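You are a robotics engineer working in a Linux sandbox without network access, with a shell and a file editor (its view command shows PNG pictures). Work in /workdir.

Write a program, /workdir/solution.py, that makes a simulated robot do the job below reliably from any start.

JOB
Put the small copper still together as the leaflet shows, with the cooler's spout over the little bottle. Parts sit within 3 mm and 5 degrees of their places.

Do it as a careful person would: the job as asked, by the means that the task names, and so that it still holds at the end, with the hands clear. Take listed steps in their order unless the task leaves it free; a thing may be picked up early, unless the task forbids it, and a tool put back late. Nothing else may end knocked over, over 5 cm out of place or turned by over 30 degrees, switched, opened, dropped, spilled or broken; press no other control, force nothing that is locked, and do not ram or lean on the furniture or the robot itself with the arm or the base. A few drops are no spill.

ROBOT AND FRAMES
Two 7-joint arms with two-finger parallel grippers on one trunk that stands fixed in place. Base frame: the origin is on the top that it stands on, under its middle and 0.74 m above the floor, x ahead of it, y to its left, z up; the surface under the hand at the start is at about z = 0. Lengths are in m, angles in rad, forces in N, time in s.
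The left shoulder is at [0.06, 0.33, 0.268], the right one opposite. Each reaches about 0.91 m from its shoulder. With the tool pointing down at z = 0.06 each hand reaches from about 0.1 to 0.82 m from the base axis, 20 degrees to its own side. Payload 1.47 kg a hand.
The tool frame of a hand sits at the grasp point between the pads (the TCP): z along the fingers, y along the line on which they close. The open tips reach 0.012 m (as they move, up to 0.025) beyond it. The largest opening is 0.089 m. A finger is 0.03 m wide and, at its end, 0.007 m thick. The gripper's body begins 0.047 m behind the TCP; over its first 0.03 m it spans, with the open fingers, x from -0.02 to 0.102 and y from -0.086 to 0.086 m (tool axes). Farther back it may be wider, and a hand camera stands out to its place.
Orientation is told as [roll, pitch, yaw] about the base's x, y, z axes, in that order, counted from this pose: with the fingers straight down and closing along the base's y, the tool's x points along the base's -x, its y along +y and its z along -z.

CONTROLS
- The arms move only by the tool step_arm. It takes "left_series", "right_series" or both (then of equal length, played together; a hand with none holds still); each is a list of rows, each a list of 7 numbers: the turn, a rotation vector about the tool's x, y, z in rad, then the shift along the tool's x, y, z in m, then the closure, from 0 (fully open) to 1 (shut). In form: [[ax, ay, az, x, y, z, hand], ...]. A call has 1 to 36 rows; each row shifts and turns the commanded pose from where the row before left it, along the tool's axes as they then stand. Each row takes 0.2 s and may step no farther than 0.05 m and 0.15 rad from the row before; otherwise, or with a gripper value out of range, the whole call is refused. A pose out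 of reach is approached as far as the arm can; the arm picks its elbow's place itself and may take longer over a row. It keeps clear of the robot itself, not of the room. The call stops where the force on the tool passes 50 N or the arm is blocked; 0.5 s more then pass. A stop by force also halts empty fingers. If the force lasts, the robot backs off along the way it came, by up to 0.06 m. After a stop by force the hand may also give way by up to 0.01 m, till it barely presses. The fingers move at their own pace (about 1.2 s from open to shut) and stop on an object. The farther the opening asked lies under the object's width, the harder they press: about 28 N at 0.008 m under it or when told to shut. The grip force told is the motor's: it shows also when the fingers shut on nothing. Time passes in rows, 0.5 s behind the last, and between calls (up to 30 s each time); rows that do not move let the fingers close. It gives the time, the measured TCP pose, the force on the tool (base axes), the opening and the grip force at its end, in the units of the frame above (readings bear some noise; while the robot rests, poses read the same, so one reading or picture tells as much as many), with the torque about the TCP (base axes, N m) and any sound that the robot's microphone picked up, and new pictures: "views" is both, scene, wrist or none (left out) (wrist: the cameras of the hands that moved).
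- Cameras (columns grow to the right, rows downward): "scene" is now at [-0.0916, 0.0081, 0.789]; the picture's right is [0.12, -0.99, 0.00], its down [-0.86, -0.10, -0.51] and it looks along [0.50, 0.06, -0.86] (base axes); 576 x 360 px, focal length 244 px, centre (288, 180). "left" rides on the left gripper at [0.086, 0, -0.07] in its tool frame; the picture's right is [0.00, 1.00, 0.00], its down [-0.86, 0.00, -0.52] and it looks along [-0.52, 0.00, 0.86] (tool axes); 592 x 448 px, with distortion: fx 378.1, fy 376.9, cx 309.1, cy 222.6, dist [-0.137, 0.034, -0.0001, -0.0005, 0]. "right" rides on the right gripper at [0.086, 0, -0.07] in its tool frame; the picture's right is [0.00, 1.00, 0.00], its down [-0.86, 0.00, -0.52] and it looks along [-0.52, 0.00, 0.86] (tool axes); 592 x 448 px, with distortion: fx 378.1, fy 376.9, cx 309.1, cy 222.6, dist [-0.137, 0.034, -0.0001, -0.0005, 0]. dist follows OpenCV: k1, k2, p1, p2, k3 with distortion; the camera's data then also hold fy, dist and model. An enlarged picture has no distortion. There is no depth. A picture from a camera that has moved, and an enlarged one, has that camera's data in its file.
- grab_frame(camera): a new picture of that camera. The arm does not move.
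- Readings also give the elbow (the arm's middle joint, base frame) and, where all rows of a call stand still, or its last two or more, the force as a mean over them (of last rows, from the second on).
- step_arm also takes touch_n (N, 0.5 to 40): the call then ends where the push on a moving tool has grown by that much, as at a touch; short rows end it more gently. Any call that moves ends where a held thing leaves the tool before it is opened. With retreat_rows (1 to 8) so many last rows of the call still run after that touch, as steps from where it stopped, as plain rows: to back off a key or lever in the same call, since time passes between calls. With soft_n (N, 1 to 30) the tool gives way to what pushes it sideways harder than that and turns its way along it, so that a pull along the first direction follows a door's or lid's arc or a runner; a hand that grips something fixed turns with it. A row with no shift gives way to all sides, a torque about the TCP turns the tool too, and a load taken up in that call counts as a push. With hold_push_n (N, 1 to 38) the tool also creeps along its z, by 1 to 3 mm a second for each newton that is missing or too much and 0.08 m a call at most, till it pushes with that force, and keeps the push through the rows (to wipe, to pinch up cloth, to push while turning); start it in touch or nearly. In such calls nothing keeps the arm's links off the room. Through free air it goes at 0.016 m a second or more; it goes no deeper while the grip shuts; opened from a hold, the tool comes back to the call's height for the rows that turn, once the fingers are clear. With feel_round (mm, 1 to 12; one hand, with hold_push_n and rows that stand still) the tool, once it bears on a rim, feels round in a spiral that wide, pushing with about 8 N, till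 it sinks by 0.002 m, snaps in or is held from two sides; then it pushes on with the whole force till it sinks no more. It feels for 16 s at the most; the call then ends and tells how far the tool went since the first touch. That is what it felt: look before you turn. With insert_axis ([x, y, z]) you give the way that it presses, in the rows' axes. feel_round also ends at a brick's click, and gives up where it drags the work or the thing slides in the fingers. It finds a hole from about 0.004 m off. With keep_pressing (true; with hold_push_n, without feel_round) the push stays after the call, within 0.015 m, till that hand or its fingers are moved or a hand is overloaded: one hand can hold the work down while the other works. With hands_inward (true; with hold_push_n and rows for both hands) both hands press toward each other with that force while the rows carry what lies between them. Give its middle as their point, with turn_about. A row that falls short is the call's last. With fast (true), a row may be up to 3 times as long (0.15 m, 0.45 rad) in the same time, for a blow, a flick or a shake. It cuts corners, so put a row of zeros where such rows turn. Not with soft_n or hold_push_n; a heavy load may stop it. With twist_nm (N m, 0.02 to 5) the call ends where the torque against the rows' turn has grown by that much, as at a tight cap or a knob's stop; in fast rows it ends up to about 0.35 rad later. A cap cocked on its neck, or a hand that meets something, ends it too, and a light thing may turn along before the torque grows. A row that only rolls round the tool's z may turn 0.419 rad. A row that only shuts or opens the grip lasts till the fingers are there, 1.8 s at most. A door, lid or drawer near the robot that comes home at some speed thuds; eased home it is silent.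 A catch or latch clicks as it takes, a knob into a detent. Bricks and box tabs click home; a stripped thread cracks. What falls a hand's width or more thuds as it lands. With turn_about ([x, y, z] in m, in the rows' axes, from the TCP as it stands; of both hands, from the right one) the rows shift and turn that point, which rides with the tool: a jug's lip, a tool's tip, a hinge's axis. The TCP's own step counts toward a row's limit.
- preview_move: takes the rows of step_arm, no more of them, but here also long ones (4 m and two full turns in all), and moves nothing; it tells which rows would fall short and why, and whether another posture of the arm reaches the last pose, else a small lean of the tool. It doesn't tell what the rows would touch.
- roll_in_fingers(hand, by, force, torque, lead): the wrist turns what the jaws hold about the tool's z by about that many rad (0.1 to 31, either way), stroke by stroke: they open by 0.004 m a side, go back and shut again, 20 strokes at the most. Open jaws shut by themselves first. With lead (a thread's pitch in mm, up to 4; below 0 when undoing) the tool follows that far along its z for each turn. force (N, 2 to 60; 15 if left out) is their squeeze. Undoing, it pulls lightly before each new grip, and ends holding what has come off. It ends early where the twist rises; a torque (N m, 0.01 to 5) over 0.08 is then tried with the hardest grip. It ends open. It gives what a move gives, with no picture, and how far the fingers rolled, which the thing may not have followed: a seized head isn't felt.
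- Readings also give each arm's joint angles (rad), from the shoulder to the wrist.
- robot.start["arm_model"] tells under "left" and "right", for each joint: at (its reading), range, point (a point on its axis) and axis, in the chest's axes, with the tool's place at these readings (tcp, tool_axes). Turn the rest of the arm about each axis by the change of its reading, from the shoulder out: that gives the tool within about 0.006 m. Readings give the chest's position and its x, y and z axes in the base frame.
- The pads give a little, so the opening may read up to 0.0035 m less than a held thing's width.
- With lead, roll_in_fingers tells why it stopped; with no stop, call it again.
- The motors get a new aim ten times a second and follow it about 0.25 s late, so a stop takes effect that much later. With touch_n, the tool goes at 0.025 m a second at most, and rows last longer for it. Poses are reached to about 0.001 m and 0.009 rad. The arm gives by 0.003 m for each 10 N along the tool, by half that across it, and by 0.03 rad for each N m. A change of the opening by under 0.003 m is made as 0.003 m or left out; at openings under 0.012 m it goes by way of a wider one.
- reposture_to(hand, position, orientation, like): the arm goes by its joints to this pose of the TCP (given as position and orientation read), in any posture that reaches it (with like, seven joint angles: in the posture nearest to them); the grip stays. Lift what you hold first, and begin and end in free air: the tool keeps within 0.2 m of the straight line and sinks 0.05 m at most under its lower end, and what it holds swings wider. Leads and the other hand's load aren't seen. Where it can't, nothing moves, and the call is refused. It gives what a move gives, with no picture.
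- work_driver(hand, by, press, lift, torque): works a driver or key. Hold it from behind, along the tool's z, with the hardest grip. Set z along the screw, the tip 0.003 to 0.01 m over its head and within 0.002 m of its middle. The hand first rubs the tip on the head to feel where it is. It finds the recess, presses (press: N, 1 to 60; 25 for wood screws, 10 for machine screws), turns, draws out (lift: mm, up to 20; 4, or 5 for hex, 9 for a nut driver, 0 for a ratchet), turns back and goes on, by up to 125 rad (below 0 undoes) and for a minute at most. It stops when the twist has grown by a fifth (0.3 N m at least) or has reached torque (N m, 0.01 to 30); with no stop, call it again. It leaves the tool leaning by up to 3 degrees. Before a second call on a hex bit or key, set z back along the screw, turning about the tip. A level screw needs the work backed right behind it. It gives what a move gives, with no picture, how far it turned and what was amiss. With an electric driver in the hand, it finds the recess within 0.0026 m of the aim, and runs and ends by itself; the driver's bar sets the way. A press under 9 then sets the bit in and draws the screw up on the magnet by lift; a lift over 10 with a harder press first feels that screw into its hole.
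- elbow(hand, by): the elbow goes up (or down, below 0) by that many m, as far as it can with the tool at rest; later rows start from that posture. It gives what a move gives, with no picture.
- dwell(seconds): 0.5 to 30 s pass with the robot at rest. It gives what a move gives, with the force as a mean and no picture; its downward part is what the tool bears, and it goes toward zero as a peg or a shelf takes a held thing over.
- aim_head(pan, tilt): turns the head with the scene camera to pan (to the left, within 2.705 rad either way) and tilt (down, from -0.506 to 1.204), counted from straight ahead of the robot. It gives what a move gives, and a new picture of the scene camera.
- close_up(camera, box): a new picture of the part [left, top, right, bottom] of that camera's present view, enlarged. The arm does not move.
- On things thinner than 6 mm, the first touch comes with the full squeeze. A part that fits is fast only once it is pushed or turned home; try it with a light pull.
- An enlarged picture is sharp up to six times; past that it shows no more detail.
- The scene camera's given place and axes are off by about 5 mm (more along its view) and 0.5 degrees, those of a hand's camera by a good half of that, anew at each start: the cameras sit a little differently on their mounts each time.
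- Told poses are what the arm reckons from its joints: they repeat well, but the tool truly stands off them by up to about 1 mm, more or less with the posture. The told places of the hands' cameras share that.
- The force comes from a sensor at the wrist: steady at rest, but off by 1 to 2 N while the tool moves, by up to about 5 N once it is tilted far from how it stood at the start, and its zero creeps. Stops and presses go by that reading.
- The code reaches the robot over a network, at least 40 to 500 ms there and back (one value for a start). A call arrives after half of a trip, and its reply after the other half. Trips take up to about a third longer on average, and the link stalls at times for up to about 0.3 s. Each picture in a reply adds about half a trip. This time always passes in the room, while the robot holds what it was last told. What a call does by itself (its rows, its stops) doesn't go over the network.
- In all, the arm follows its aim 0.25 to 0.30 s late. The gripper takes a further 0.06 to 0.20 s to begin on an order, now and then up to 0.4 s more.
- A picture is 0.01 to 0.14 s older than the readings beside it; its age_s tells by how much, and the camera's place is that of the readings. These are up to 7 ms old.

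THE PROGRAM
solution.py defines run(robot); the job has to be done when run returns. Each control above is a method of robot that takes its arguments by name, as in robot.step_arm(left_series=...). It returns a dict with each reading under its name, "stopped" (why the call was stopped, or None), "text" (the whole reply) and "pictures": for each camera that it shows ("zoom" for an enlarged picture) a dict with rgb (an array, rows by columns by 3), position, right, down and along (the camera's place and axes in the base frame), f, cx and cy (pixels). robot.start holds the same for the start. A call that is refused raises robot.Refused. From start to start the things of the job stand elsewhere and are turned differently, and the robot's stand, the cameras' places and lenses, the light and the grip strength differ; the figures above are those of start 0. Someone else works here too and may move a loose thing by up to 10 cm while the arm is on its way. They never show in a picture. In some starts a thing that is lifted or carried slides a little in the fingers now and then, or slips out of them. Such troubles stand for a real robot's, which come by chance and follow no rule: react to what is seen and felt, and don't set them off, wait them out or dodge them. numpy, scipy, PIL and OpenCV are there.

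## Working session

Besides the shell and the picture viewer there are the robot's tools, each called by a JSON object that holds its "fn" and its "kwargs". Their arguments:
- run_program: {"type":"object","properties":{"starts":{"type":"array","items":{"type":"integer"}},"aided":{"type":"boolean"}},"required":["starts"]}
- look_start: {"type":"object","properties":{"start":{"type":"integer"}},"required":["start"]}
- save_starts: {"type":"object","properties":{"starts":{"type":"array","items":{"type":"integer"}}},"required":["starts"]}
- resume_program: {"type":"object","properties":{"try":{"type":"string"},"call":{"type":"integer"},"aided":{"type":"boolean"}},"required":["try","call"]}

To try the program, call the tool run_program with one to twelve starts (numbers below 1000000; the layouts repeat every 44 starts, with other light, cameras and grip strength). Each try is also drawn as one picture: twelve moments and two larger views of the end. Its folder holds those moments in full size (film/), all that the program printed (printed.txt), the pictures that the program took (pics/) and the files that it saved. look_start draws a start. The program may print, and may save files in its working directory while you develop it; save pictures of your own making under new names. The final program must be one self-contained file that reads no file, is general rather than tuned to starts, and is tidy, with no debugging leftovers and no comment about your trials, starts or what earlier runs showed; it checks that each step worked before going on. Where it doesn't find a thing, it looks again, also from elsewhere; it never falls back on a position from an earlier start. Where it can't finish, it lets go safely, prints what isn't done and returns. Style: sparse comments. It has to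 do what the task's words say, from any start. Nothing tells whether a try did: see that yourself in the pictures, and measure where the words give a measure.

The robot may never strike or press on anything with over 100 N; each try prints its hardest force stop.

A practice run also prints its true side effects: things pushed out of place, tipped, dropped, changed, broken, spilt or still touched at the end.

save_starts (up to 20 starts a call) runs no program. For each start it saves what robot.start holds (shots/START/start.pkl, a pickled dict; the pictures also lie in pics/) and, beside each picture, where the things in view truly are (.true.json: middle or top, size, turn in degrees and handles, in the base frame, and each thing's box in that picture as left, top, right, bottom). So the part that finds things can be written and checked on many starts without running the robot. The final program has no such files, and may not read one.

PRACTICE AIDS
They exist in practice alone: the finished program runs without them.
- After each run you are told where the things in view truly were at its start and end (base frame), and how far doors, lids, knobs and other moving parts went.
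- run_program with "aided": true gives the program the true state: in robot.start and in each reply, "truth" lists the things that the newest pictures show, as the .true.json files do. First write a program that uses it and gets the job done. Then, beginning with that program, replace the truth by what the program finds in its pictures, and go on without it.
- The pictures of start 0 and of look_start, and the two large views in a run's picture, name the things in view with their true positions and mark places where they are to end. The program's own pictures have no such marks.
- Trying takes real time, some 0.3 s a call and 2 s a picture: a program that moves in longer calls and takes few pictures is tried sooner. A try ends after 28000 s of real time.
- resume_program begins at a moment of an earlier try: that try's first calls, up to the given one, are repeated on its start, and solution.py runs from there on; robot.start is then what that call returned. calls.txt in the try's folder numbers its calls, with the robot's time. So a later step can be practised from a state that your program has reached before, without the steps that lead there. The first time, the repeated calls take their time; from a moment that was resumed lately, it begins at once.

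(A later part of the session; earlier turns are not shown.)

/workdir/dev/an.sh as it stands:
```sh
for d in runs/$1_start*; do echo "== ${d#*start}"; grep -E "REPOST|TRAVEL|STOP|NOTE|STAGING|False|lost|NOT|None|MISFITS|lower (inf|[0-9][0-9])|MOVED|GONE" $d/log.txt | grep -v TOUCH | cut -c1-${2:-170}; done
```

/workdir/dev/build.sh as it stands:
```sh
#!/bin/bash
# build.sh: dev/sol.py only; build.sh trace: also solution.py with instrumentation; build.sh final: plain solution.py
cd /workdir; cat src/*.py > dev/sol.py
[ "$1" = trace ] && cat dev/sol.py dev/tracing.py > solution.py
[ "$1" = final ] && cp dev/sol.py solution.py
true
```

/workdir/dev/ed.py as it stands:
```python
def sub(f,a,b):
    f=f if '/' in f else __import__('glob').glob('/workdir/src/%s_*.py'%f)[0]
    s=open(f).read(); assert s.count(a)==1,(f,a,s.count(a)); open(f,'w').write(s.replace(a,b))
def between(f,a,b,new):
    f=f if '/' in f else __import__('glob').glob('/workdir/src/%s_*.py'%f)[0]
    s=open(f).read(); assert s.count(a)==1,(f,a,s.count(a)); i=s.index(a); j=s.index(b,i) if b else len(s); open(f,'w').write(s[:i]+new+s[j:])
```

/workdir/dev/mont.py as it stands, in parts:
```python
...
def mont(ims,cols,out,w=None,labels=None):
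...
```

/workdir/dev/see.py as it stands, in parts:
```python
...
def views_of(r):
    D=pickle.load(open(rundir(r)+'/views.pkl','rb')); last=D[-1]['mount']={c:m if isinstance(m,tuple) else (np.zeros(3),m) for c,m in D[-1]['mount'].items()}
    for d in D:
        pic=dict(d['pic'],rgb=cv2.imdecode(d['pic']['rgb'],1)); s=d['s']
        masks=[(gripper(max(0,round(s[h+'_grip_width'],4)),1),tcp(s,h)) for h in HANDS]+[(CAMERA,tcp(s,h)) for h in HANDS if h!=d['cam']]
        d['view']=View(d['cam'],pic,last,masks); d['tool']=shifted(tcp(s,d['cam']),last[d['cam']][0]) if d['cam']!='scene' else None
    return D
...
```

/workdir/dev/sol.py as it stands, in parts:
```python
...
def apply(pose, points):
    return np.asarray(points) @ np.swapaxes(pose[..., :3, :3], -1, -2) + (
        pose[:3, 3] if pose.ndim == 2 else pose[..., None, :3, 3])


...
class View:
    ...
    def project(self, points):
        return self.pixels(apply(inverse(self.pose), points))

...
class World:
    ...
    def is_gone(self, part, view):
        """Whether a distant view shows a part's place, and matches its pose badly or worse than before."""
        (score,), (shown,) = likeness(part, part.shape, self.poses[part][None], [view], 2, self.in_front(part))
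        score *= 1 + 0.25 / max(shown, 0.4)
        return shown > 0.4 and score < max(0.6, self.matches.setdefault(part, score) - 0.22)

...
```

```bash
cd /workdir && grep -vE "^\s*[0-9]+ +[0-9]+ {4,}" runs/036_start101/log.txt | cut -c1-230 | sed -n '34,82p'
```

```text
 537  83 stock STAND 0.54 0.7 pipe 0.81 cool 0.93 bott 1.12 head 0.91 colu 1.01 boil 1.02 | undone 5
 542  83 PLAN column 5s l w53 c0.7 pick (475 417 57) lean 0 to -74 cam 32 place (358 174 187) lean 0 to -180 cam 30
 551  86   refine #27 column sup 0.44 0.41 (475.6 417.1 12.0) tilt 0.0 to 110 moved [0.6 0.5 0. ] mm [ 0. -0. -0.] deg  |err [-0.4  0.1  0. ] tilt 0 yaw -27.0
 577  94   gauge #28 column sup 0.40 in tool [-0.2 -0.4  0.7] mm [-0.3  0.3 -0. ] deg  |err [-1.4 -0.1 -1.2] tilt 0 yaw -28.0
 577  94   seat [0.8 0.  0. ] mm [0. 0. 0.] deg
 591  97   lower -1.1 [ 1.4  0.3 -1.1] mm [ 0.  -0.1  0.1] deg F [-0.3  0.1  0. ]
 607 103   refine #30 column sup 0.55 0.32 (361.3 174.7 141.9) tilt 0.0 to -75 moved [0.6 0.  1.1] mm [-0.   0.1 -0. ] deg  |err [-0.7 -0.3 -0.1] tilt 0 yaw -28.0
 607 103 PUT column False misfit 0.95 [2.8 0.4 0. ] mm [-0.   0.   0.1] deg
 608 104 stock STAND 0.53 0.8 pipe 0.81 cool 0.95 bott 1.12 head 0.91 colu 0.80 | undone 5
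 608 104 INSPECT
 640 111   refine #33 boiler sup 0.42 0.54 0.47 (360.0 174.0 69.9) tilt 0.0 to -76 moved [-0.5 -0.5  0. ] mm [0. 0. 0.] deg  |err [-1.  -1.  -0.3] tilt 0 yaw -104.0
 642 111   refine #33 column sup 0.48 0.50 0.46 (360.4 174.5 141.9) tilt 0.0 to -79 moved [-0.9 -0.2  0. ] mm [-0.  0.  0.] deg  |err [-1.6 -0.5 -0.1] tilt 0 yaw -28.0
 642 111 MISFITS 0.24 0.34 0.52 0.64 91.35 62.55 90.93 105.98
 652 111 PLAN head 11s l w18 c1.0 pick (240 -5 95) lean 0 to -153 cam 29 place (358 174 265) lean 0 to -180 cam 30
 660 114   refine #36 head sup 0.61 0.40 (240.7 -4.2 12.0) tilt 0.0 to 117 moved [1.  0.4 0. ] mm [-0.  0. -0.] deg  |err [-0.3 -0.2  0. ] tilt 0 yaw 101.0
 686 122   gauge #37 head sup 0.46 in tool [-0.2 -0.6  2. ] mm [0.2 1.  0. ] deg  |err [-1.7 -0.3 -1.8] tilt 1 yaw 98.0
 686 122   seat [1. 0. 0.] mm [0. 0. 0.] deg
 700 125   lower -1.4 [ 0.4 -0.1 -1.4] mm [-0.3  0.3  0.1] deg F [-0.3 -0.1  0.2]
 713 130   refine #39 head sup 0.51 0.23 (360.2 174.4 182.2) tilt 0.0 to -105 moved [0.7 0.5 1.3] mm [ 0.3 -0.3  0. ] deg  |err [-0.8  0.4  0.2] tilt 0 yaw 98.0
 713 130 PUT head True misfit 0.57 [1.7 0.1 0. ] mm [0.  0.  0.1] deg
 776 151 search ['drum', 'boiler', 'column', 'head', 'burner'] views [41, 42, 43, 44, 45, 46, 47, 48, 49]
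 842 151   found drum NOT
 842 151   found boiler NOT
 842 151   found column NOT
 842 151   found head NOT
 842 151   found burner NOT
 917 165 search ['drum', 'boiler', 'column', 'head', 'burner'] views [41, 42, 43, 44, 45, 46, 47, 48, 49, 50, 51, 52, 53, 54, 55]
 958 165   found drum (358.5 174.3 23.9) tilt 0.0 to 0 score 0.20  |err [-2.5 -0.7 -0.5] tilt 0 yaw -127.0
 958 165   found boiler (360.7 174.1 69.9) tilt 0.0 to 158 score 0.59  |err [-0.3 -0.9 -0.3] tilt 0 yaw -104.0
 958 165   found column (358.5 174.3 141.9) tilt 0.0 to 0 score 0.11  |err [-2.5  0.3 -0.1] tilt 0 yaw -28.0
 958 165   found head (360.0 174.0 182.2) tilt 0.0 to -76 score 0.63  |err [-1.  -0.   0.2] tilt 0 yaw 98.0
 958 165   found burner (358.5 174.3 17.9) tilt 0.0 to 0 score 0.17  |err [-1.5  0.3 -0.4] tilt 0 yaw -67.0
 958 165 stock STAND 0.54 0.6 pipe 0.81 cool 0.93 bott 1.11 head 0.56 GONE colu 0.42 GONE boil 0.74 GONE drum 0.49 GONE burn 0.31 GONE | undone 3
 993 165 PLAN bottle 35s l w16 c1.5 pick (218 -113 73) lean 0 to 64 cam -173 place (318 44 97) lean 0 to -180 cam -180
1003 168   refine #56 bottle sup 0.57 0.53 (218.2 -112.4 0.0) tilt 0.0 to -13 moved [0.1 0.5 0. ] mm [ 0. -0.  0.] deg  |err [-0.8 -0.4  0. ] tilt 0 yaw -25.0
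1031 176   gauge #57 bottle sup 0.50 in tool [ 0.4  0.5 -0.1] mm [-0.1  0.1 -0. ] deg  |err [-1.9  0.5  0.7] tilt 0 yaw -31.0
1031 176   seat [-0.1  0.3  0. ] mm [0. 0. 0.] deg
1047 179   lower 0.7 [0.1 0.  0.7] mm [ 0.2 -0.1  0.1] deg F [-0.3 -0.4  0.2]
1065 184   refine #59 bottle sup 0.58 0.59 (317.8 44.2 23.9) tilt 0.0 to -0 moved [ 0.1 -0.7 -0.7] mm [-0.2  0.1 -0. ] deg  |err [-1.2  0.2 -0.1] tilt 0 yaw -31.0
1065 184 PUT bottle True misfit 0.07 [ 0.1 -0.1  0. ] mm [ -0.    0.  -14.9] deg
1067 185 stock STAND 0.54 0.8 pipe 0.81 cool 0.94 bott 1.30 head 0.62 | undone 2
1076 185 PLAN cooler 9s l w54 c1.4 pick (329 -201 73) lean 0 to -116 cam -105 place (376 44 183) lean 0 to -180 cam -105
1087 188   refine #62 cooler sup 0.49 0.39 (329.3 -200.9 12.0) tilt 0.0 to 85 moved [ 0.2  0.  -0. ] mm [-0.   0.   0.3] deg  |err [ 0.1 -0.9  0.1] tilt 0 yaw -90.0
1110 196   gauge #63 cooler sup 0.47 in tool [-0.9  0.3 -0.4] mm [-0.5 -1.1  0.5] deg  |err [ 0.1 -1.4  0.4] tilt 1 yaw -90.0
1110 196   seat [ 0.5 -0.3  0. ] mm [0. 0. 0.] deg
1120 199   lower 0.8 [ 0.6 -0.3  0.8] mm [-0.2  0.2  0.1] deg F [-0.4 -0.4 -2.3]
1133 205   refine #65 cooler sup 0.56 0.44 (376.9 44.4 121.9) tilt 0.0 to -91 moved [ 0.1  0.8 -0.8] mm [ 0.2 -0.2  0.1] deg  |err [ 0.7 -0.7  0. ] tilt 0 yaw -90.0
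1133 205 PUT cooler True misfit 0.35 [1. 0. 0.] mm [ 0.  -0.   0.2] deg
1135 206 stock STAND 0.56 0.8 pipe 0.82 cool 0.80 bott 1.30 head 0.62 | undone 1
```

```bash
cd /workdir && python3 - <<'EOF'
import glob,re,collections
gone=[];pres=collections.defaultdict(list)
for f in sorted(glob.glob('runs/0[23]*/log.txt')):
    for l in open(f):
        if ' stock ' in l:
            for m in re.finditer(r'(pipe|cool|bott|head|colu|boil|drum|burn) (-?[\d.]+)( GONE)?',l):
                if m.group(3): gone.append((float(m.group(2)),m.group(1),f.split('/')[1]))
                else: pres[m.group(1)].append((float(m.group(2)),f.split('/')[1]))
print(len(gone)); print([g for g in sorted(gone) if g[0]>.25])
for k,v in pres.items():
    seen={}
    for s,r in sorted(v): seen.setdefault(r,s)
    print(k,len(v),[(s,r[:3]+r[9:]) for r,s in list(seen.items())[:8]])
EOF
python3 dev/see.py 036:101 41 -w -r && python3 - <<'EOF'
import sys; sys.path.insert(0,'/workdir/dev')
from see import *
D=views_of('036:101'); ims=[]
for n in (41,40):
    v=D[n]['view']; c=v.project(apply(D[n]['stand'],[.005,.06,.17])).astype(int); r=60 if n==41 else 170
    ims.append(np.pad(v.rgb[:,:,::-1],((r,r),(r,r),(0,0)))[c[1]:c[1]+2*r,c[0]:c[0]+2*r].copy())
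mont(ims,2,'/tmp/a.png',500,['41','40'])
EOF
```

```text
27
[(0.27, 'drum', '036_start95'), (0.31, 'burn', '036_start101'), (0.34, 'drum', '029_start51'), (0.42, 'colu', '036_start101'), (0.49, 'drum', '036_start101'), (0.51, 'pipe', '033_start78'), (0.54, 'pipe', '029_start56'), (0.55, 'drum', '029_start88'), (0.55, 'pipe', '029_start56'), (0.56, 'head', '036_start101'), (0.66, 'pipe', '029_start56'), (0.74, 'boil', '036_start101')]
pipe 974 [(0.47, '02012'), (0.79, '03261'), (0.8, '02021'), (0.8, '02745'), (0.81, '036101'), (0.82, '0201'), (0.82, '02113'), (0.82, '02213')]
cool 873 [(0.73, '036101'), (0.74, '02227'), (0.76, '02413'), (0.77, '02213'), (0.81, '02120'), (0.81, '02344'), (0.82, '03695'), (0.83, '02327')]
bott 874 [(0.41, '02335'), (0.68, '03371'), (0.69, '036107'), (0.71, '02863'), (0.72, '02436'), (0.72, '03260'), (0.75, '02327'), (0.76, '02336')]
head 873 [(0.02, '02226'), (0.04, '02344'), (0.62, '036101'), (0.63, '02947'), (0.64, '02227'), (0.65, '0217'), (0.66, '02327'), (0.67, '02951')]
colu 446 [(0.05, '02435'), (0.77, '02113'), (0.79, '02227'), (0.8, '02213'), (0.8, '02869'), (0.8, '036101'), (0.82, '02228'), (0.82, '02413')]
boil 332 [(0.06, '02123'), (0.08, '02413'), (0.74, '0206'), (0.76, '02859'), (0.76, '02988'), (0.79, '02120'), (0.81, '02344'), (0.83, '03264')]
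drum 222 [(0.14, '02336'), (0.43, '0217'), (0.71, '02344'), (0.71, '03695'), (0.83, '02849'), (0.83, '03480'), (0.85, '02869'), (0.87, '02948')]
burn 130 [(0.02, '02454'), (0.03, '02231'), (0.63, '02445'), (0.92, '03368'), (0.97, '02344'), (0.99, '02024'), (1.01, '02745'), (1.08, '02229')]
```

View /tmp/a.png

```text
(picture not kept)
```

```bash
cd /workdir && cat src/d_search.py
```

```text
# ---------------------------------------------------------------- searching for parts

RIM, INSIDE, OUTSIDE = 60, 40, 24
STEP = np.radians(10)


@lru_cache(None)
def template(shape, polar, azimuth):
    """What a shape looks like from one side: edge points with tangents, painted points and points just beside it."""
    toward = np.sin(polar * STEP) * around(azimuth * STEP) + np.cos(polar * STEP) * UP
    eye = shape.middle + 0.4 * toward
    points, tangents, outward = shape.edges(eye, shape.radius / 12)
    keep = ~shape.blocks(points + 0.7 * MM * outward, eye)
    span = np.linspace(-1.2, 1.2, 30) * shape.radius
    rays = unit(shape.middle + lattice(span, span, [0]).reshape(-1, 3) @ swing(UP, toward).T - eye)
    depth, nearest = np.full(len(rays), 0.4 - shape.radius), np.full(len(rays), np.inf)
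    passing = np.zeros_like(rays)
    for _ in range(30):
        spots = eye + depth[:, None] * rays
        gap = shape.distance(spots)
        passing[gap < nearest], nearest = spots[gap < nearest], np.minimum(gap, nearest)
        depth += np.clip(gap, 0, 0.02)
    inside = passing[nearest < 0.5 * MM]
    inside = inside[shape.colour(inside) != "w"]
    outside = passing[(nearest > 2.5 * MM) & (nearest < 8 * MM)]

    def some(rows, count):
        return rows[np.random.default_rng(0).permutation(max(count, len(rows)))[:count] % len(rows)]

    inside = some(inside if len(inside) else points, INSIDE)
    return (np.concatenate([some(points[keep], RIM), inside, some(outside, OUTSIDE)]).astype(np.float32),
            some(tangents[keep], RIM).astype(np.float32), np.array([PAINTS.index(c) for c in shape.colour(inside)]))


def likeness(part, shape, poses, views, blur, others=()):
    """How well each pose of a shape explains the edges and colours in the views, and how much of it they show."""
    total, shown = np.zeros(len(poses)), np.zeros(len(poses))
    for view in views:
        local = inverse(view.pose) @ poses
        near = np.flatnonzero(view.contains(view.pixels(apply(local, shape.middle[None])[:, 0]), -20))
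        if not len(near):
            continue
        local = local[near]
        toward = unit(inverse(local)[:, :3, 3] - shape.middle)
        polar, azimuth = np.rint(angle_between(toward, UP) / STEP), np.rint(heading(toward) / STEP)
        if len(shape.solids) == 1:
            local, azimuth = local @ spin(heading(toward)), 0 * azimuth
        keys, index = np.unique(polar + 1j * azimuth, return_inverse=True)
        points, tangents, paints = (np.array(rows)[index] for rows in
                                    zip(*[template(shape, key.real, key.imag) for key in keys]))
        local = local.astype(np.float32)
        points, tangents = apply(local, points), tangents @ np.swapaxes(local[:, :3, :3], 1, 2)
        flat = points[..., :2] / np.maximum(points[..., 2:], 0.01)
        direction = np.rint(heading(tangents[..., :2] - flat[:, :RIM] * tangents[..., 2:]) * 8 / np.pi).astype(int) % 8
        column, row = (np.clip(flat[..., i] * view.f + (view.centre[i] + 1.5), 0, view.size[i] + 1).astype(int)
                       for i in (0, 1))
        stack = view.layers(blur).reshape(14, -1)
        cells = row * (view.size[0] + 2) + column
        if others:
            cells[view.hidden(apply(view.pose, points.reshape(-1, 3)), others).reshape(cells.shape)] = 0
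        rim, inside, outside = np.split(cells, [RIM, RIM + INSIDE], axis=1)
        spill = np.max([stack[8 + PAINTS.index(c)][outside] for c in part.paints], axis=0)
        total[near] += (stack[direction, rim].mean(1) + 0.5 * stack[8 + paints, inside].mean(1)
                        - 0.4 * spill.mean(1)) / 255
        shown[near] += stack[-1][cells].mean(1) / 255
    return total / (shown + 0.25), shown


def spout_likeness(pose, views):
    spout, values = COOLER.shape.solids[1], []
    for view in views:
        eye = apply(inverse(pose), view.eye)
        points, tangents, _ = spout.edges(eye, 1.5 * MM)
        pixels = view.project(apply(pose, points))
        keep = view.contains(pixels) & ~COOLER.body.blocks(points, eye)
        direction = np.rint(heading(view.project(apply(pose, points + MM * tangents)) - pixels) * 8 / np.pi)
        column, row = (pixels[keep] + 1.5).astype(int).T
        stack = view.layers(2)
        values.append([stack[direction[keep].astype(int) % 8, row, column].sum(), stack[-1, row, column].sum()])
    found, shown = np.sum(values, axis=0)
    return found / (shown + 255 * 20)


def hole_likeness(pose, views):
    """How plainly the views show the drum's twelve air holes. They lie a little above its middle."""
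    total = 0
    for view in views:
        angles = heading(apply(inverse(pose), view.eye)) + np.linspace(-1.05, 1.05, 60)
        ring = apply(pose, 0.029 * around(angles) + 0.031 * UP)
        pixels = view.project(ring)
        if view.contains(pixels).all() and not view.hidden(ring).any():
            grey = map_coordinates(np.log(view.smooth(0.8).mean(-1) + 8), pixels.T[::-1], order=1)
            total += abs(np.hanning(60) * (grey - grey.mean()) @ np.exp(12j * angles))
    return total


def hints(part, views, count, region):
    """Places on the table where the views show a part's colours."""
    spots = lattice(*[np.arange(a, b, 0.005) for a, b in region.T], [0.02, 0.04, 0.06])
    total, shown = np.zeros(spots.shape[:3]), np.zeros(spots.shape[:3])
    for view in views:
        stack = view.layers(4)
        paint = stack[[8 + PAINTS.index(c) for c in part.hue]].max(0)
        column, row = np.moveaxis(np.clip(view.project(spots) + 1.5, 0, view.size + 1).astype(int), -1, 0)
        total += paint[row, column] / 255
        shown += stack[-1][row, column] / 255
    size = part.body.radius / 0.005
    share = total / (shown + 0.5)
    heat = (gaussian_filter(share, (0.4 * size,) * 2 + (0,)) - 0.7 * gaussian_filter(share, (size,) * 2 + (0,))).max(-1)
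    peaks = np.flatnonzero((heat == maximum_filter(heat, 7)) & (heat > 0.03))
    return spots[:, :, 0].reshape(-1, 3)[peaks[np.argsort(-heat.flat[peaks])[:count]]]


def changed_places(before, after, count):
    """Places on the table where two views from the same place differ the most."""
    a, b = (np.log(view.smooth(1.5) + 8) for view in (before, after))
    change = np.linalg.norm(a - b - np.median(a - b, axis=(0, 1)), axis=-1) * before.clear * after.clear
    spots = after.on_plane(lattice(*map(np.arange, after.size)), 0.03).transpose(1, 0, 2)
    heat = gaussian_filter(np.minimum(change, 0.5), 6) * np.all(np.abs(spots[..., :2] - (0.3, 0)) < (0.4, 0.7), -1)
    peaks = np.flatnonzero((heat == maximum_filter(heat, 25)) & (heat > 0.1))
    return spots.reshape(-1, 3)[peaks[np.argsort(-heat.flat[peaks])[:count]]]


def anneal(rate, poses, shift, turn, settle, random):
    """Climbs from a crowd of poses to the best few that differ. rate(poses, blur) scores them."""
    poses = settle(poses)
    scores, starts = rate(poses, 4), []
    while len(starts) < 4 and scores.max() > -1:
        starts.append(poses[scores.argmax()])
        scores[angle_between(poses[:, :3, 2], starts[-1][:3, 2]) < 0.6] = -1
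    best = np.repeat(np.array(starts)[:, None], 4, axis=1)
    for scale, blur in ((1, 4), (0.7, 4), (0.5, 2), (0.35, 2), (0.25, 1), (0.15, 1)):
        crowd = np.tile(best, (1, 20, 1, 1))
        noise = random.normal(size=(2, crowd.size // 16, 3)) * scale * (np.arange(crowd.size // 16) % 80 >= 4)[:, None]
        flat = crowd.reshape(-1, 4, 4)
        flat = settle(frame(flat[:, :3, 3] + noise[0] * shift, rot(noise[1] * turn) @ flat[:, :3, :3]))
        scores = rate(flat, blur).reshape(len(best), -1)
        order = np.argsort(-scores, axis=1)[:, :4]
        best = np.take_along_axis(flat.reshape(crowd.shape), order[..., None, None], axis=1)
    order = np.argsort(-scores.max(1))
    return best[order, 0], scores.max(1)[order]


def rested(shape, poses, ground):
    """The poses lowered or raised until the shape rests on the ground, a function of position."""
    points = apply(poses, shape.balls[:, :3])
    return shifted(poses, np.outer(np.max(ground(points) - points[..., 2] + shape.balls[:, 3], axis=1), UP))


def figure(part):
    """What the search goes by. The cooler's spout is looked for afterward."""
    return part.body if part is COOLER else part.shape


def end_for_end(part, pose):
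    middle = part.body.middle - 8 * MM * UP * (part is COOLER)
    return pose @ frame(middle, rot([np.pi, 0, 0])) @ frame(-middle)


def oddness(pose):
    """A handicap for standing upside down: it is rare, and a plain underside matches too easily."""
    return 0.35 * (pose[2, 2] < -0.8)


def search_near(part, spot, views, ground, random):
    """The best poses of a part that rests near a spot, with their scores."""
    shape, count = figure(part), 8000 if part is PIPE else 2800
    if part is PIPE:
        angles = random.normal(0, [0, 0.15, 0.3], (count, 3)) * random.uniform(0, 2, (count, 1)) + [0, np.pi / 2, 0]
        angles += np.column_stack([random.uniform(0, 7, count), np.zeros(count), random.choice([-1.5, 1.5], count)])
        axes = Rotation.from_euler("ZYZ", angles).as_matrix()
    else:
        lean = random.choice([0, 0, 0.4, 0.4, 0.8, 1.2, 1.57, 1.57, 1.57, 2, 2, 3], count)
        axes = rot(random.normal(lean, 0.08)[:, None] * around(random.uniform(0, 7, count)))
    centred = frame(-shape.middle)
    scatter = random.normal(size=(count, 3)) * (0.6 if part is PIPE else 0.17) * shape.radius

    def rate(poses, blur):
        return likeness(part, shape, poses @ centred, views, blur)[0]

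    def settle(poses):
        return rested(shape, poses @ centred, ground) @ inverse(centred)

    poses, scores = anneal(rate, frame(spot + scatter, axes), 3 * MM, 0.15, settle, random)
    return list(zip(scores, poses @ centred))


def search_about(part, pose, views, random):
    """The best poses of a part near a given one, on whatever it may rest, with their scores."""
    shape = figure(part)
    centred = frame(-shape.middle)
    noise = random.normal(size=(2, 1500, 3)) * random.uniform(0, 1, (1500, 1))
    crowd = frame(apply(pose, shape.middle) + 0.012 * noise[0], rot(0.3 * noise[1]) @ pose[:3, :3])
    poses, scores = anneal(lambda poses, blur: likeness(part, shape, poses @ centred, views, blur)[0],
                           crowd, 3 * MM, 0.1, lambda poses: poses, random)
    return list(zip(scores, poses @ centred))
```

```bash
cd /workdir && python3 - <<'EOF'
import sys; sys.path.insert(0,'dev')
from ed import *
sub('g',"score < max(0.6, self.matches","score < max(0.42, self.matches")
EOF
bash dev/build.sh trace; awk 'length>120' dev/sol.py
```

```text
        """Short paths that keep clear of things and lead up, toward a goal or off the joints' limits, the best first."""
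```

{"fn": "run_program", "kwargs": {"starts": [91,93,94,96,97,99,100,102], "aided": true}}

```text
start 91: the program ran to its end; ended at 500 s after 248 calls; force stops 0; side effects: none; picture: runs/037_start91/film.png
truly, at the start (base frame, m): spirit burner middle [0.46, 0.138, 0.034], turned -31.0 degrees; fire drum middle [0.292, 0.439, 0.036], turned 2.0 degrees; copper boiler middle [0.448, 0.256, 0.054], turned 165.0 degrees; brass lavender column middle [0.223, 0.275, 0.033], turned 3.0 degrees; copper onion head middle [0.266, -0.113, 0.049], turned 41.0 degrees; little bottle middle [0.29, -0.18, 0.042], turned -90.0 degrees; copper cooler middle [0.313, -0.25, 0.06], turned -90.0 degrees; swan neck pipe middle [0.44, -0.185, 0.061], turned -90.0 degrees; still leaflet middle [0.624, -0.24, 0.133], turned -87.0 degrees; still stand middle [0.355, 0.065, 0.072], turned -90.0 degrees; still board middle [0.365, 0.065, 0.032], turned -90.0 degrees
truly, at the end (base frame, m): spirit burner middle [0.36, 0.126, 0.04], turned -35.0 degrees; fire drum middle [0.36, 0.125, 0.052], turned 2.0 degrees; copper boiler middle [0.36, 0.124, 0.112], turned 171.0 degrees; brass lavender column middle [0.36, 0.124, 0.168], turned -103.0 degrees; copper onion head middle [0.36, 0.124, 0.219], turned 43.0 degrees; little bottle middle [0.318, -0.006, 0.054], turned -62.0 degrees; copper cooler middle [0.36, -0.005, 0.17], turned -90.0 degrees; swan neck pipe middle [0.368, 0.059, 0.251], turned -82.0 degrees
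truly, parts that move: fruit cabinet fifth third drawer slides from 0 (shut) to 296 (open) mm: 0 at the start, 0 to 0 on the way, 0 at the end
The still is assembled.

start 93: the program ran to its end; ended at 554 s after 243 calls; force stops 0; side effects: none; picture: runs/037_start93/film.png
truly, at the start (base frame, m): spirit burner middle [0.205, 0.15, 0.034], turned -1.0 degrees; fire drum middle [0.214, 0.327, 0.04], turned 64.0 degrees; copper boiler middle [0.343, 0.268, 0.054], turned 5.0 degrees; brass lavender column middle [0.457, 0.368, 0.033], turned -94.0 degrees; copper onion head middle [0.23, -0.118, 0.049], turned -15.0 degrees; little bottle middle [0.176, -0.223, 0.03], turned -70.0 degrees; copper cooler middle [0.263, -0.25, 0.06], turned -90.0 degrees; swan neck pipe middle [0.39, -0.185, 0.061], turned -90.0 degrees; still stand middle [0.305, 0.065, 0.072], turned -90.0 degrees; still leaflet middle [0.582, -0.213, 0.133], turned -89.0 degrees; still board middle [0.315, 0.065, 0.032], turned -90.0 degrees
truly, at the end (base frame, m): fire drum middle [0.31, 0.125, 0.052], turned 25.0 degrees; copper boiler middle [0.31, 0.124, 0.112], turned -1.0 degrees; brass lavender column middle [0.31, 0.124, 0.168], turned -78.0 degrees; copper onion head middle [0.311, 0.125, 0.219], turned -10.0 degrees; little bottle middle [0.268, -0.005, 0.054], turned 70.0 degrees; copper cooler middle [0.31, -0.005, 0.17], turned -90.0 degrees; swan neck pipe middle [0.319, 0.059, 0.251], turned -83.0 degrees
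truly, parts that move: fruit cabinet fifth third drawer slides from 0 (shut) to 296 (open) mm: 0 at the start, 0 to 0 on the way, 0 at the end
The still is assembled.

start 94: the program ran to its end; ended at 550 s after 276 calls; force stops 0; side effects: none; picture: runs/037_start94/film.png
truly, at the start (base frame, m): spirit burner middle [0.394, 0.273, 0.034], turned 105.0 degrees; fire drum middle [0.27, 0.429, 0.04], turned 40.0 degrees; copper boiler middle [0.513, 0.279, 0.048], turned -82.0 degrees; brass lavender column middle [0.242, 0.286, 0.038], turned -43.0 degrees; copper onion head middle [0.268, -0.065, 0.049], turned 97.0 degrees; little bottle middle [0.195, -0.097, 0.03], turned 112.0 degrees; copper cooler middle [0.313, -0.2, 0.06], turned -90.0 degrees; swan neck pipe middle [0.44, -0.135, 0.061], turned -90.0 degrees; still stand middle [0.355, 0.115, 0.072], turned -90.0 degrees; still leaflet middle [0.632, -0.124, 0.133], turned -89.0 degrees; still board middle [0.365, 0.115, 0.032], turned -90.0 degrees
truly, at the end (base frame, m): spirit burner middle [0.36, 0.175, 0.04], turned 100.0 degrees; fire drum middle [0.36, 0.174, 0.052], turned 32.0 degrees; copper boiler middle [0.359, 0.174, 0.112], turned -45.0 degrees; brass lavender column middle [0.359, 0.174, 0.168], turned -48.0 degrees; copper onion head middle [0.358, 0.174, 0.219], turned 101.0 degrees; little bottle middle [0.32, 0.044, 0.054], turned 116.0 degrees; copper cooler middle [0.36, 0.045, 0.17], turned -90.0 degrees; swan neck pipe middle [0.368, 0.109, 0.251], turned -82.0 degrees
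truly, parts that move: egg timer dial turns from 0 (shut) to 300 (open) degrees: 0 at the start, 0 to 0 on the way, 0 at the end; fruit cabinet fifth third drawer slides from 0 (shut) to 296 (open) mm: 0 at the start, 0 to 0 on the way, 0 at the end
The still is assembled.

start 96: the program ran to its end; ended at 518 s after 244 calls; force stops 0; side effects: none; picture: runs/037_start96/film.png
truly, at the start (base frame, m): spirit burner middle [0.251, -0.105, 0.034], turned -169.0 degrees; fire drum middle [0.16, 0.376, 0.028], turned 84.0 degrees; copper boiler middle [0.354, 0.283, 0.054], turned 100.0 degrees; brass lavender column middle [0.327, 0.384, 0.038], turned -115.0 degrees; copper onion head middle [0.431, 0.102, 0.049], turned -121.0 degrees; little bottle middle [0.168, -0.177, 0.03], turned -109.0 degrees; copper cooler middle [0.263, -0.25, 0.06], turned -90.0 degrees; swan neck pipe middle [0.39, -0.185, 0.061], turned -90.0 degrees; still leaflet middle [0.576, -0.201, 0.133], turned -89.0 degrees; still stand middle [0.305, 0.065, 0.072], turned -90.0 degrees; still board middle [0.315, 0.065, 0.032], turned -90.0 degrees
truly, at the end (base frame, m): spirit burner middle [0.311, 0.124, 0.04], turned -152.0 degrees; fire drum middle [0.309, 0.124, 0.052], turned 74.0 degrees; copper boiler middle [0.31, 0.124, 0.112], turned 103.0 degrees; brass lavender column middle [0.309, 0.124, 0.168], turned -120.0 degrees; copper onion head middle [0.31, 0.125, 0.219], turned -125.0 degrees; little bottle middle [0.27, -0.006, 0.054], turned -104.0 degrees; copper cooler middle [0.311, -0.006, 0.17], turned -88.0 degrees; swan neck pipe middle [0.318, 0.06, 0.251], turned -82.0 degrees
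truly, parts that move: fruit cabinet fifth third drawer slides from 0 (shut) to 296 (open) mm: 0 at the start, 0 to 0 on the way, 0 at the end
The still is assembled.

start 97: the program ran to its end; ended at 471 s after 242 calls; force stops 0; side effects: none; picture: runs/037_start97/film.png
truly, at the start (base frame, m): spirit burner middle [0.225, 0.255, 0.034], turned 73.0 degrees; fire drum middle [0.232, 0.449, 0.034], turned -106.0 degrees; copper boiler middle [0.464, 0.259, 0.048], turned 39.0 degrees; brass lavender column middle [0.42, 0.393, 0.038], turned -147.0 degrees; copper onion head middle [0.255, -0.105, 0.049], turned -90.0 degrees; little bottle middle [0.21, -0.187, 0.042], turned 14.0 degrees; copper cooler middle [0.263, -0.25, 0.06], turned -90.0 degrees; swan neck pipe middle [0.39, -0.185, 0.061], turned -90.0 degrees; still leaflet middle [0.57, -0.152, 0.133], turned -89.0 degrees; still stand middle [0.305, 0.065, 0.072], turned -90.0 degrees; still board middle [0.315, 0.065, 0.032], turned -90.0 degrees
truly, at the end (base frame, m): fire drum middle [0.31, 0.124, 0.052], turned -142.0 degrees; copper boiler middle [0.31, 0.123, 0.112], turned 74.0 degrees; brass lavender column middle [0.31, 0.124, 0.168], turned -147.0 degrees; copper onion head middle [0.31, 0.124, 0.219], turned -87.0 degrees; little bottle middle [0.269, -0.006, 0.054], turned 86.0 degrees; copper cooler middle [0.31, -0.005, 0.17], turned -89.0 degrees; swan neck pipe middle [0.318, 0.06, 0.251], turned -82.0 degrees
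truly, parts that move: egg timer dial turns from 0 (shut) to 300 (open) degrees: 0 at the start, 0 to 0 on the way, 0 at the end; fruit cabinet fifth third drawer slides from 0 (shut) to 296 (open) mm: 0 at the start, 0 to 0 on the way, 0 at the end
The still is assembled.

start 99: the program ran to its end; ended at 630 s after 288 calls; force stops 0; side effects: none; picture: runs/037_start99/film.png
truly, at the start (base frame, m): spirit burner middle [0.477, 0.157, 0.034], turned 110.0 degrees; fire drum middle [0.227, 0.375, 0.036], turned -165.0 degrees; copper boiler middle [0.467, 0.264, 0.054], turned 39.0 degrees; brass lavender column middle [0.43, 0.397, 0.038], turned -90.0 degrees; copper onion head middle [0.247, -0.104, 0.049], turned 113.0 degrees; little bottle middle [0.197, -0.235, 0.014], turned 83.0 degrees; copper cooler middle [0.313, -0.25, 0.06], turned -90.0 degrees; swan neck pipe middle [0.44, -0.185, 0.061], turned -90.0 degrees; still stand middle [0.355, 0.065, 0.072], turned -90.0 degrees; still board middle [0.365, 0.065, 0.032], turned -90.0 degrees; still leaflet middle [0.613, -0.254, 0.133], turned -92.0 degrees
truly, at the end (base frame, m): spirit burner middle [0.36, 0.125, 0.04], turned 101.0 degrees; fire drum middle [0.361, 0.125, 0.052], turned 94.0 degrees; copper boiler middle [0.361, 0.124, 0.112], turned 36.0 degrees; brass lavender column middle [0.36, 0.125, 0.168], turned -93.0 degrees; copper onion head middle [0.361, 0.125, 0.219], turned 114.0 degrees; little bottle middle [0.319, -0.006, 0.054], turned 180.0 degrees; copper cooler middle [0.36, -0.004, 0.17], turned -90.0 degrees; swan neck pipe middle [0.37, 0.06, 0.251], turned -82.0 degrees
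truly, parts that move: egg timer dial turns from 0 (shut) to 300 (open) degrees: 0 at the start, 0 to 0 on the way, 0 at the end; fruit cabinet fifth third drawer slides from 0 (shut) to 296 (open) mm: 0 at the start, 0 to 0 on the way, 0 at the end
The still is assembled.

start 100: the program ran to its end; ended at 641 s after 325 calls; force stops 0; side effects: none; picture: runs/037_start100/film.png
truly, at the start (base frame, m): spirit burner middle [0.265, 0.321, 0.034], turned -173.0 degrees; fire drum middle [0.166, 0.409, 0.034], turned -105.0 degrees; copper boiler middle [0.405, 0.313, 0.054], turned 69.0 degrees; brass lavender column middle [0.409, 0.447, 0.038], turned 36.0 degrees; copper onion head middle [0.28, -0.076, 0.049], turned -163.0 degrees; little bottle middle [0.17, -0.121, 0.03], turned -20.0 degrees; copper cooler middle [0.263, -0.2, 0.06], turned -90.0 degrees; swan neck pipe middle [0.39, -0.135, 0.061], turned -90.0 degrees; still leaflet middle [0.564, -0.148, 0.133], turned -90.0 degrees; still stand middle [0.305, 0.115, 0.072], turned -90.0 degrees; still board middle [0.315, 0.115, 0.032], turned -90.0 degrees
truly, at the end (base frame, m): fire drum middle [0.311, 0.174, 0.052], turned -127.0 degrees; copper boiler middle [0.311, 0.174, 0.112], turned 70.0 degrees; brass lavender column middle [0.31, 0.174, 0.168], turned 33.0 degrees; copper onion head middle [0.31, 0.174, 0.219], turned -165.0 degrees; little bottle middle [0.269, 0.044, 0.054], turned -19.0 degrees; copper cooler middle [0.311, 0.045, 0.17], turned -90.0 degrees; swan neck pipe middle [0.319, 0.109, 0.251], turned -82.0 degrees
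truly, parts that move: fruit cabinet fifth third drawer slides from 0 (shut) to 296 (open) mm: 0 at the start, 0 to 0 on the way, 0 at the end; egg timer dial turns from 0 (shut) to 300 (open) degrees: 0 at the start, 0 to 0 on the way, 0 at the end
The still is assembled.

start 102: the program ran to its end; ended at 477 s after 244 calls; force stops 0; side effects: none; picture: runs/037_start102/film.png
truly, at the start (base frame, m): spirit burner middle [0.25, 0.275, 0.034], turned 44.0 degrees; fire drum middle [0.179, 0.419, 0.034], turned -20.0 degrees; copper boiler middle [0.463, 0.206, 0.048], turned -10.0 degrees; brass lavender column middle [0.348, 0.378, 0.038], turned -23.0 degrees; copper onion head middle [0.428, 0.105, 0.049], turned 76.0 degrees; little bottle middle [0.171, -0.222, 0.03], turned -55.0 degrees; copper cooler middle [0.263, -0.25, 0.06], turned -90.0 degrees; swan neck pipe middle [0.39, -0.185, 0.061], turned -90.0 degrees; still stand middle [0.305, 0.065, 0.072], turned -90.0 degrees; still board middle [0.315, 0.065, 0.032], turned -90.0 degrees; still leaflet middle [0.578, -0.259, 0.133], turned -89.0 degrees
truly, at the end (base frame, m): fire drum middle [0.31, 0.125, 0.052], turned -2.0 degrees; copper boiler middle [0.31, 0.124, 0.112], turned 36.0 degrees; brass lavender column middle [0.31, 0.124, 0.168], turned -29.0 degrees; copper onion head middle [0.311, 0.125, 0.219], turned 83.0 degrees; little bottle middle [0.269, -0.005, 0.054], turned 81.0 degrees; copper cooler middle [0.31, -0.005, 0.17], turned -90.0 degrees; swan neck pipe middle [0.318, 0.06, 0.251], turned -83.0 degrees
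truly, parts that move: fruit cabinet fifth third drawer slides from 0 (shut) to 296 (open) mm: 0 at the start, 0 to 0 on the way, 0 at the end
The still is assembled.
```

```bash
cd /workdir && bash dev/an.sh 037; python3 - <<'EOF'
import sys; sys.path.insert(0,'dev')
from ed import *
sub('h','''"""Short paths that keep clear of things and lead up, toward a goal or off the joints' limits, the best first."""''','''"""Short, clear paths that lead up, toward a goal or away from the joints' limits, the best first."""''')
EOF
bash dev/build.sh trace; awk 'length>120' dev/sol.py
```

```text
== 100
 548 113       STOP step_arm stopped in row 1 (left hand): the held thing left the tool
 564 119 PUT head False misfit inf lost
1039 251 MISFITS 0.01 0.39 0.73 0.71 0.42 0.61 0.44 0.37
== 102
 796 196 MISFITS 0.32 0.25 0.23 0.10 0.14 0.08 0.08 0.23
== 91
 852 200 MISFITS 0.36 0.16 0.24 0.30 0.26 0.44 0.14 0.28
== 93
 897 195 MISFITS 0.23 0.27 0.49 0.43 0.40 0.31 0.18 0.27
== 94
 789 193 MISFITS 0.17 0.28 0.24 0.21 0.12 0.32 0.36 0.87
 874 220 MISFITS 0.17 0.28 0.23 0.14 0.38 0.37 0.39 0.06
== 96
 860 196 MISFITS 0.50 0.16 0.25 0.10 0.17 0.43 0.40 0.09
== 97
 799 194 MISFITS 0.14 0.17 0.55 0.33 0.14 0.30 0.12 0.18
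== 99
 406  61   TRAVEL FAILED right (280 -550 400) lean 0 to -180 cam 94 [-0.7 -0.6  2.1  2.3  2.2 -0.2  1.9]
 418  62   TRAVEL FAILED right (280 -550 400) lean 0 to -180 cam 94 [-0.8  0.2  2.2  2.3  2.4 -0.6  1.5]
 682 129 PLAN bottle 54s l w28 c6.1 pick (199 -232 33) lean 19 to 141 cam 177 place (406 339 41) lean 75 to 75 cam -105 STAGING bottle
1034 222 MISFITS 0.26 0.17 0.30 0.14 0.18 0.22 0.15 0.20
```

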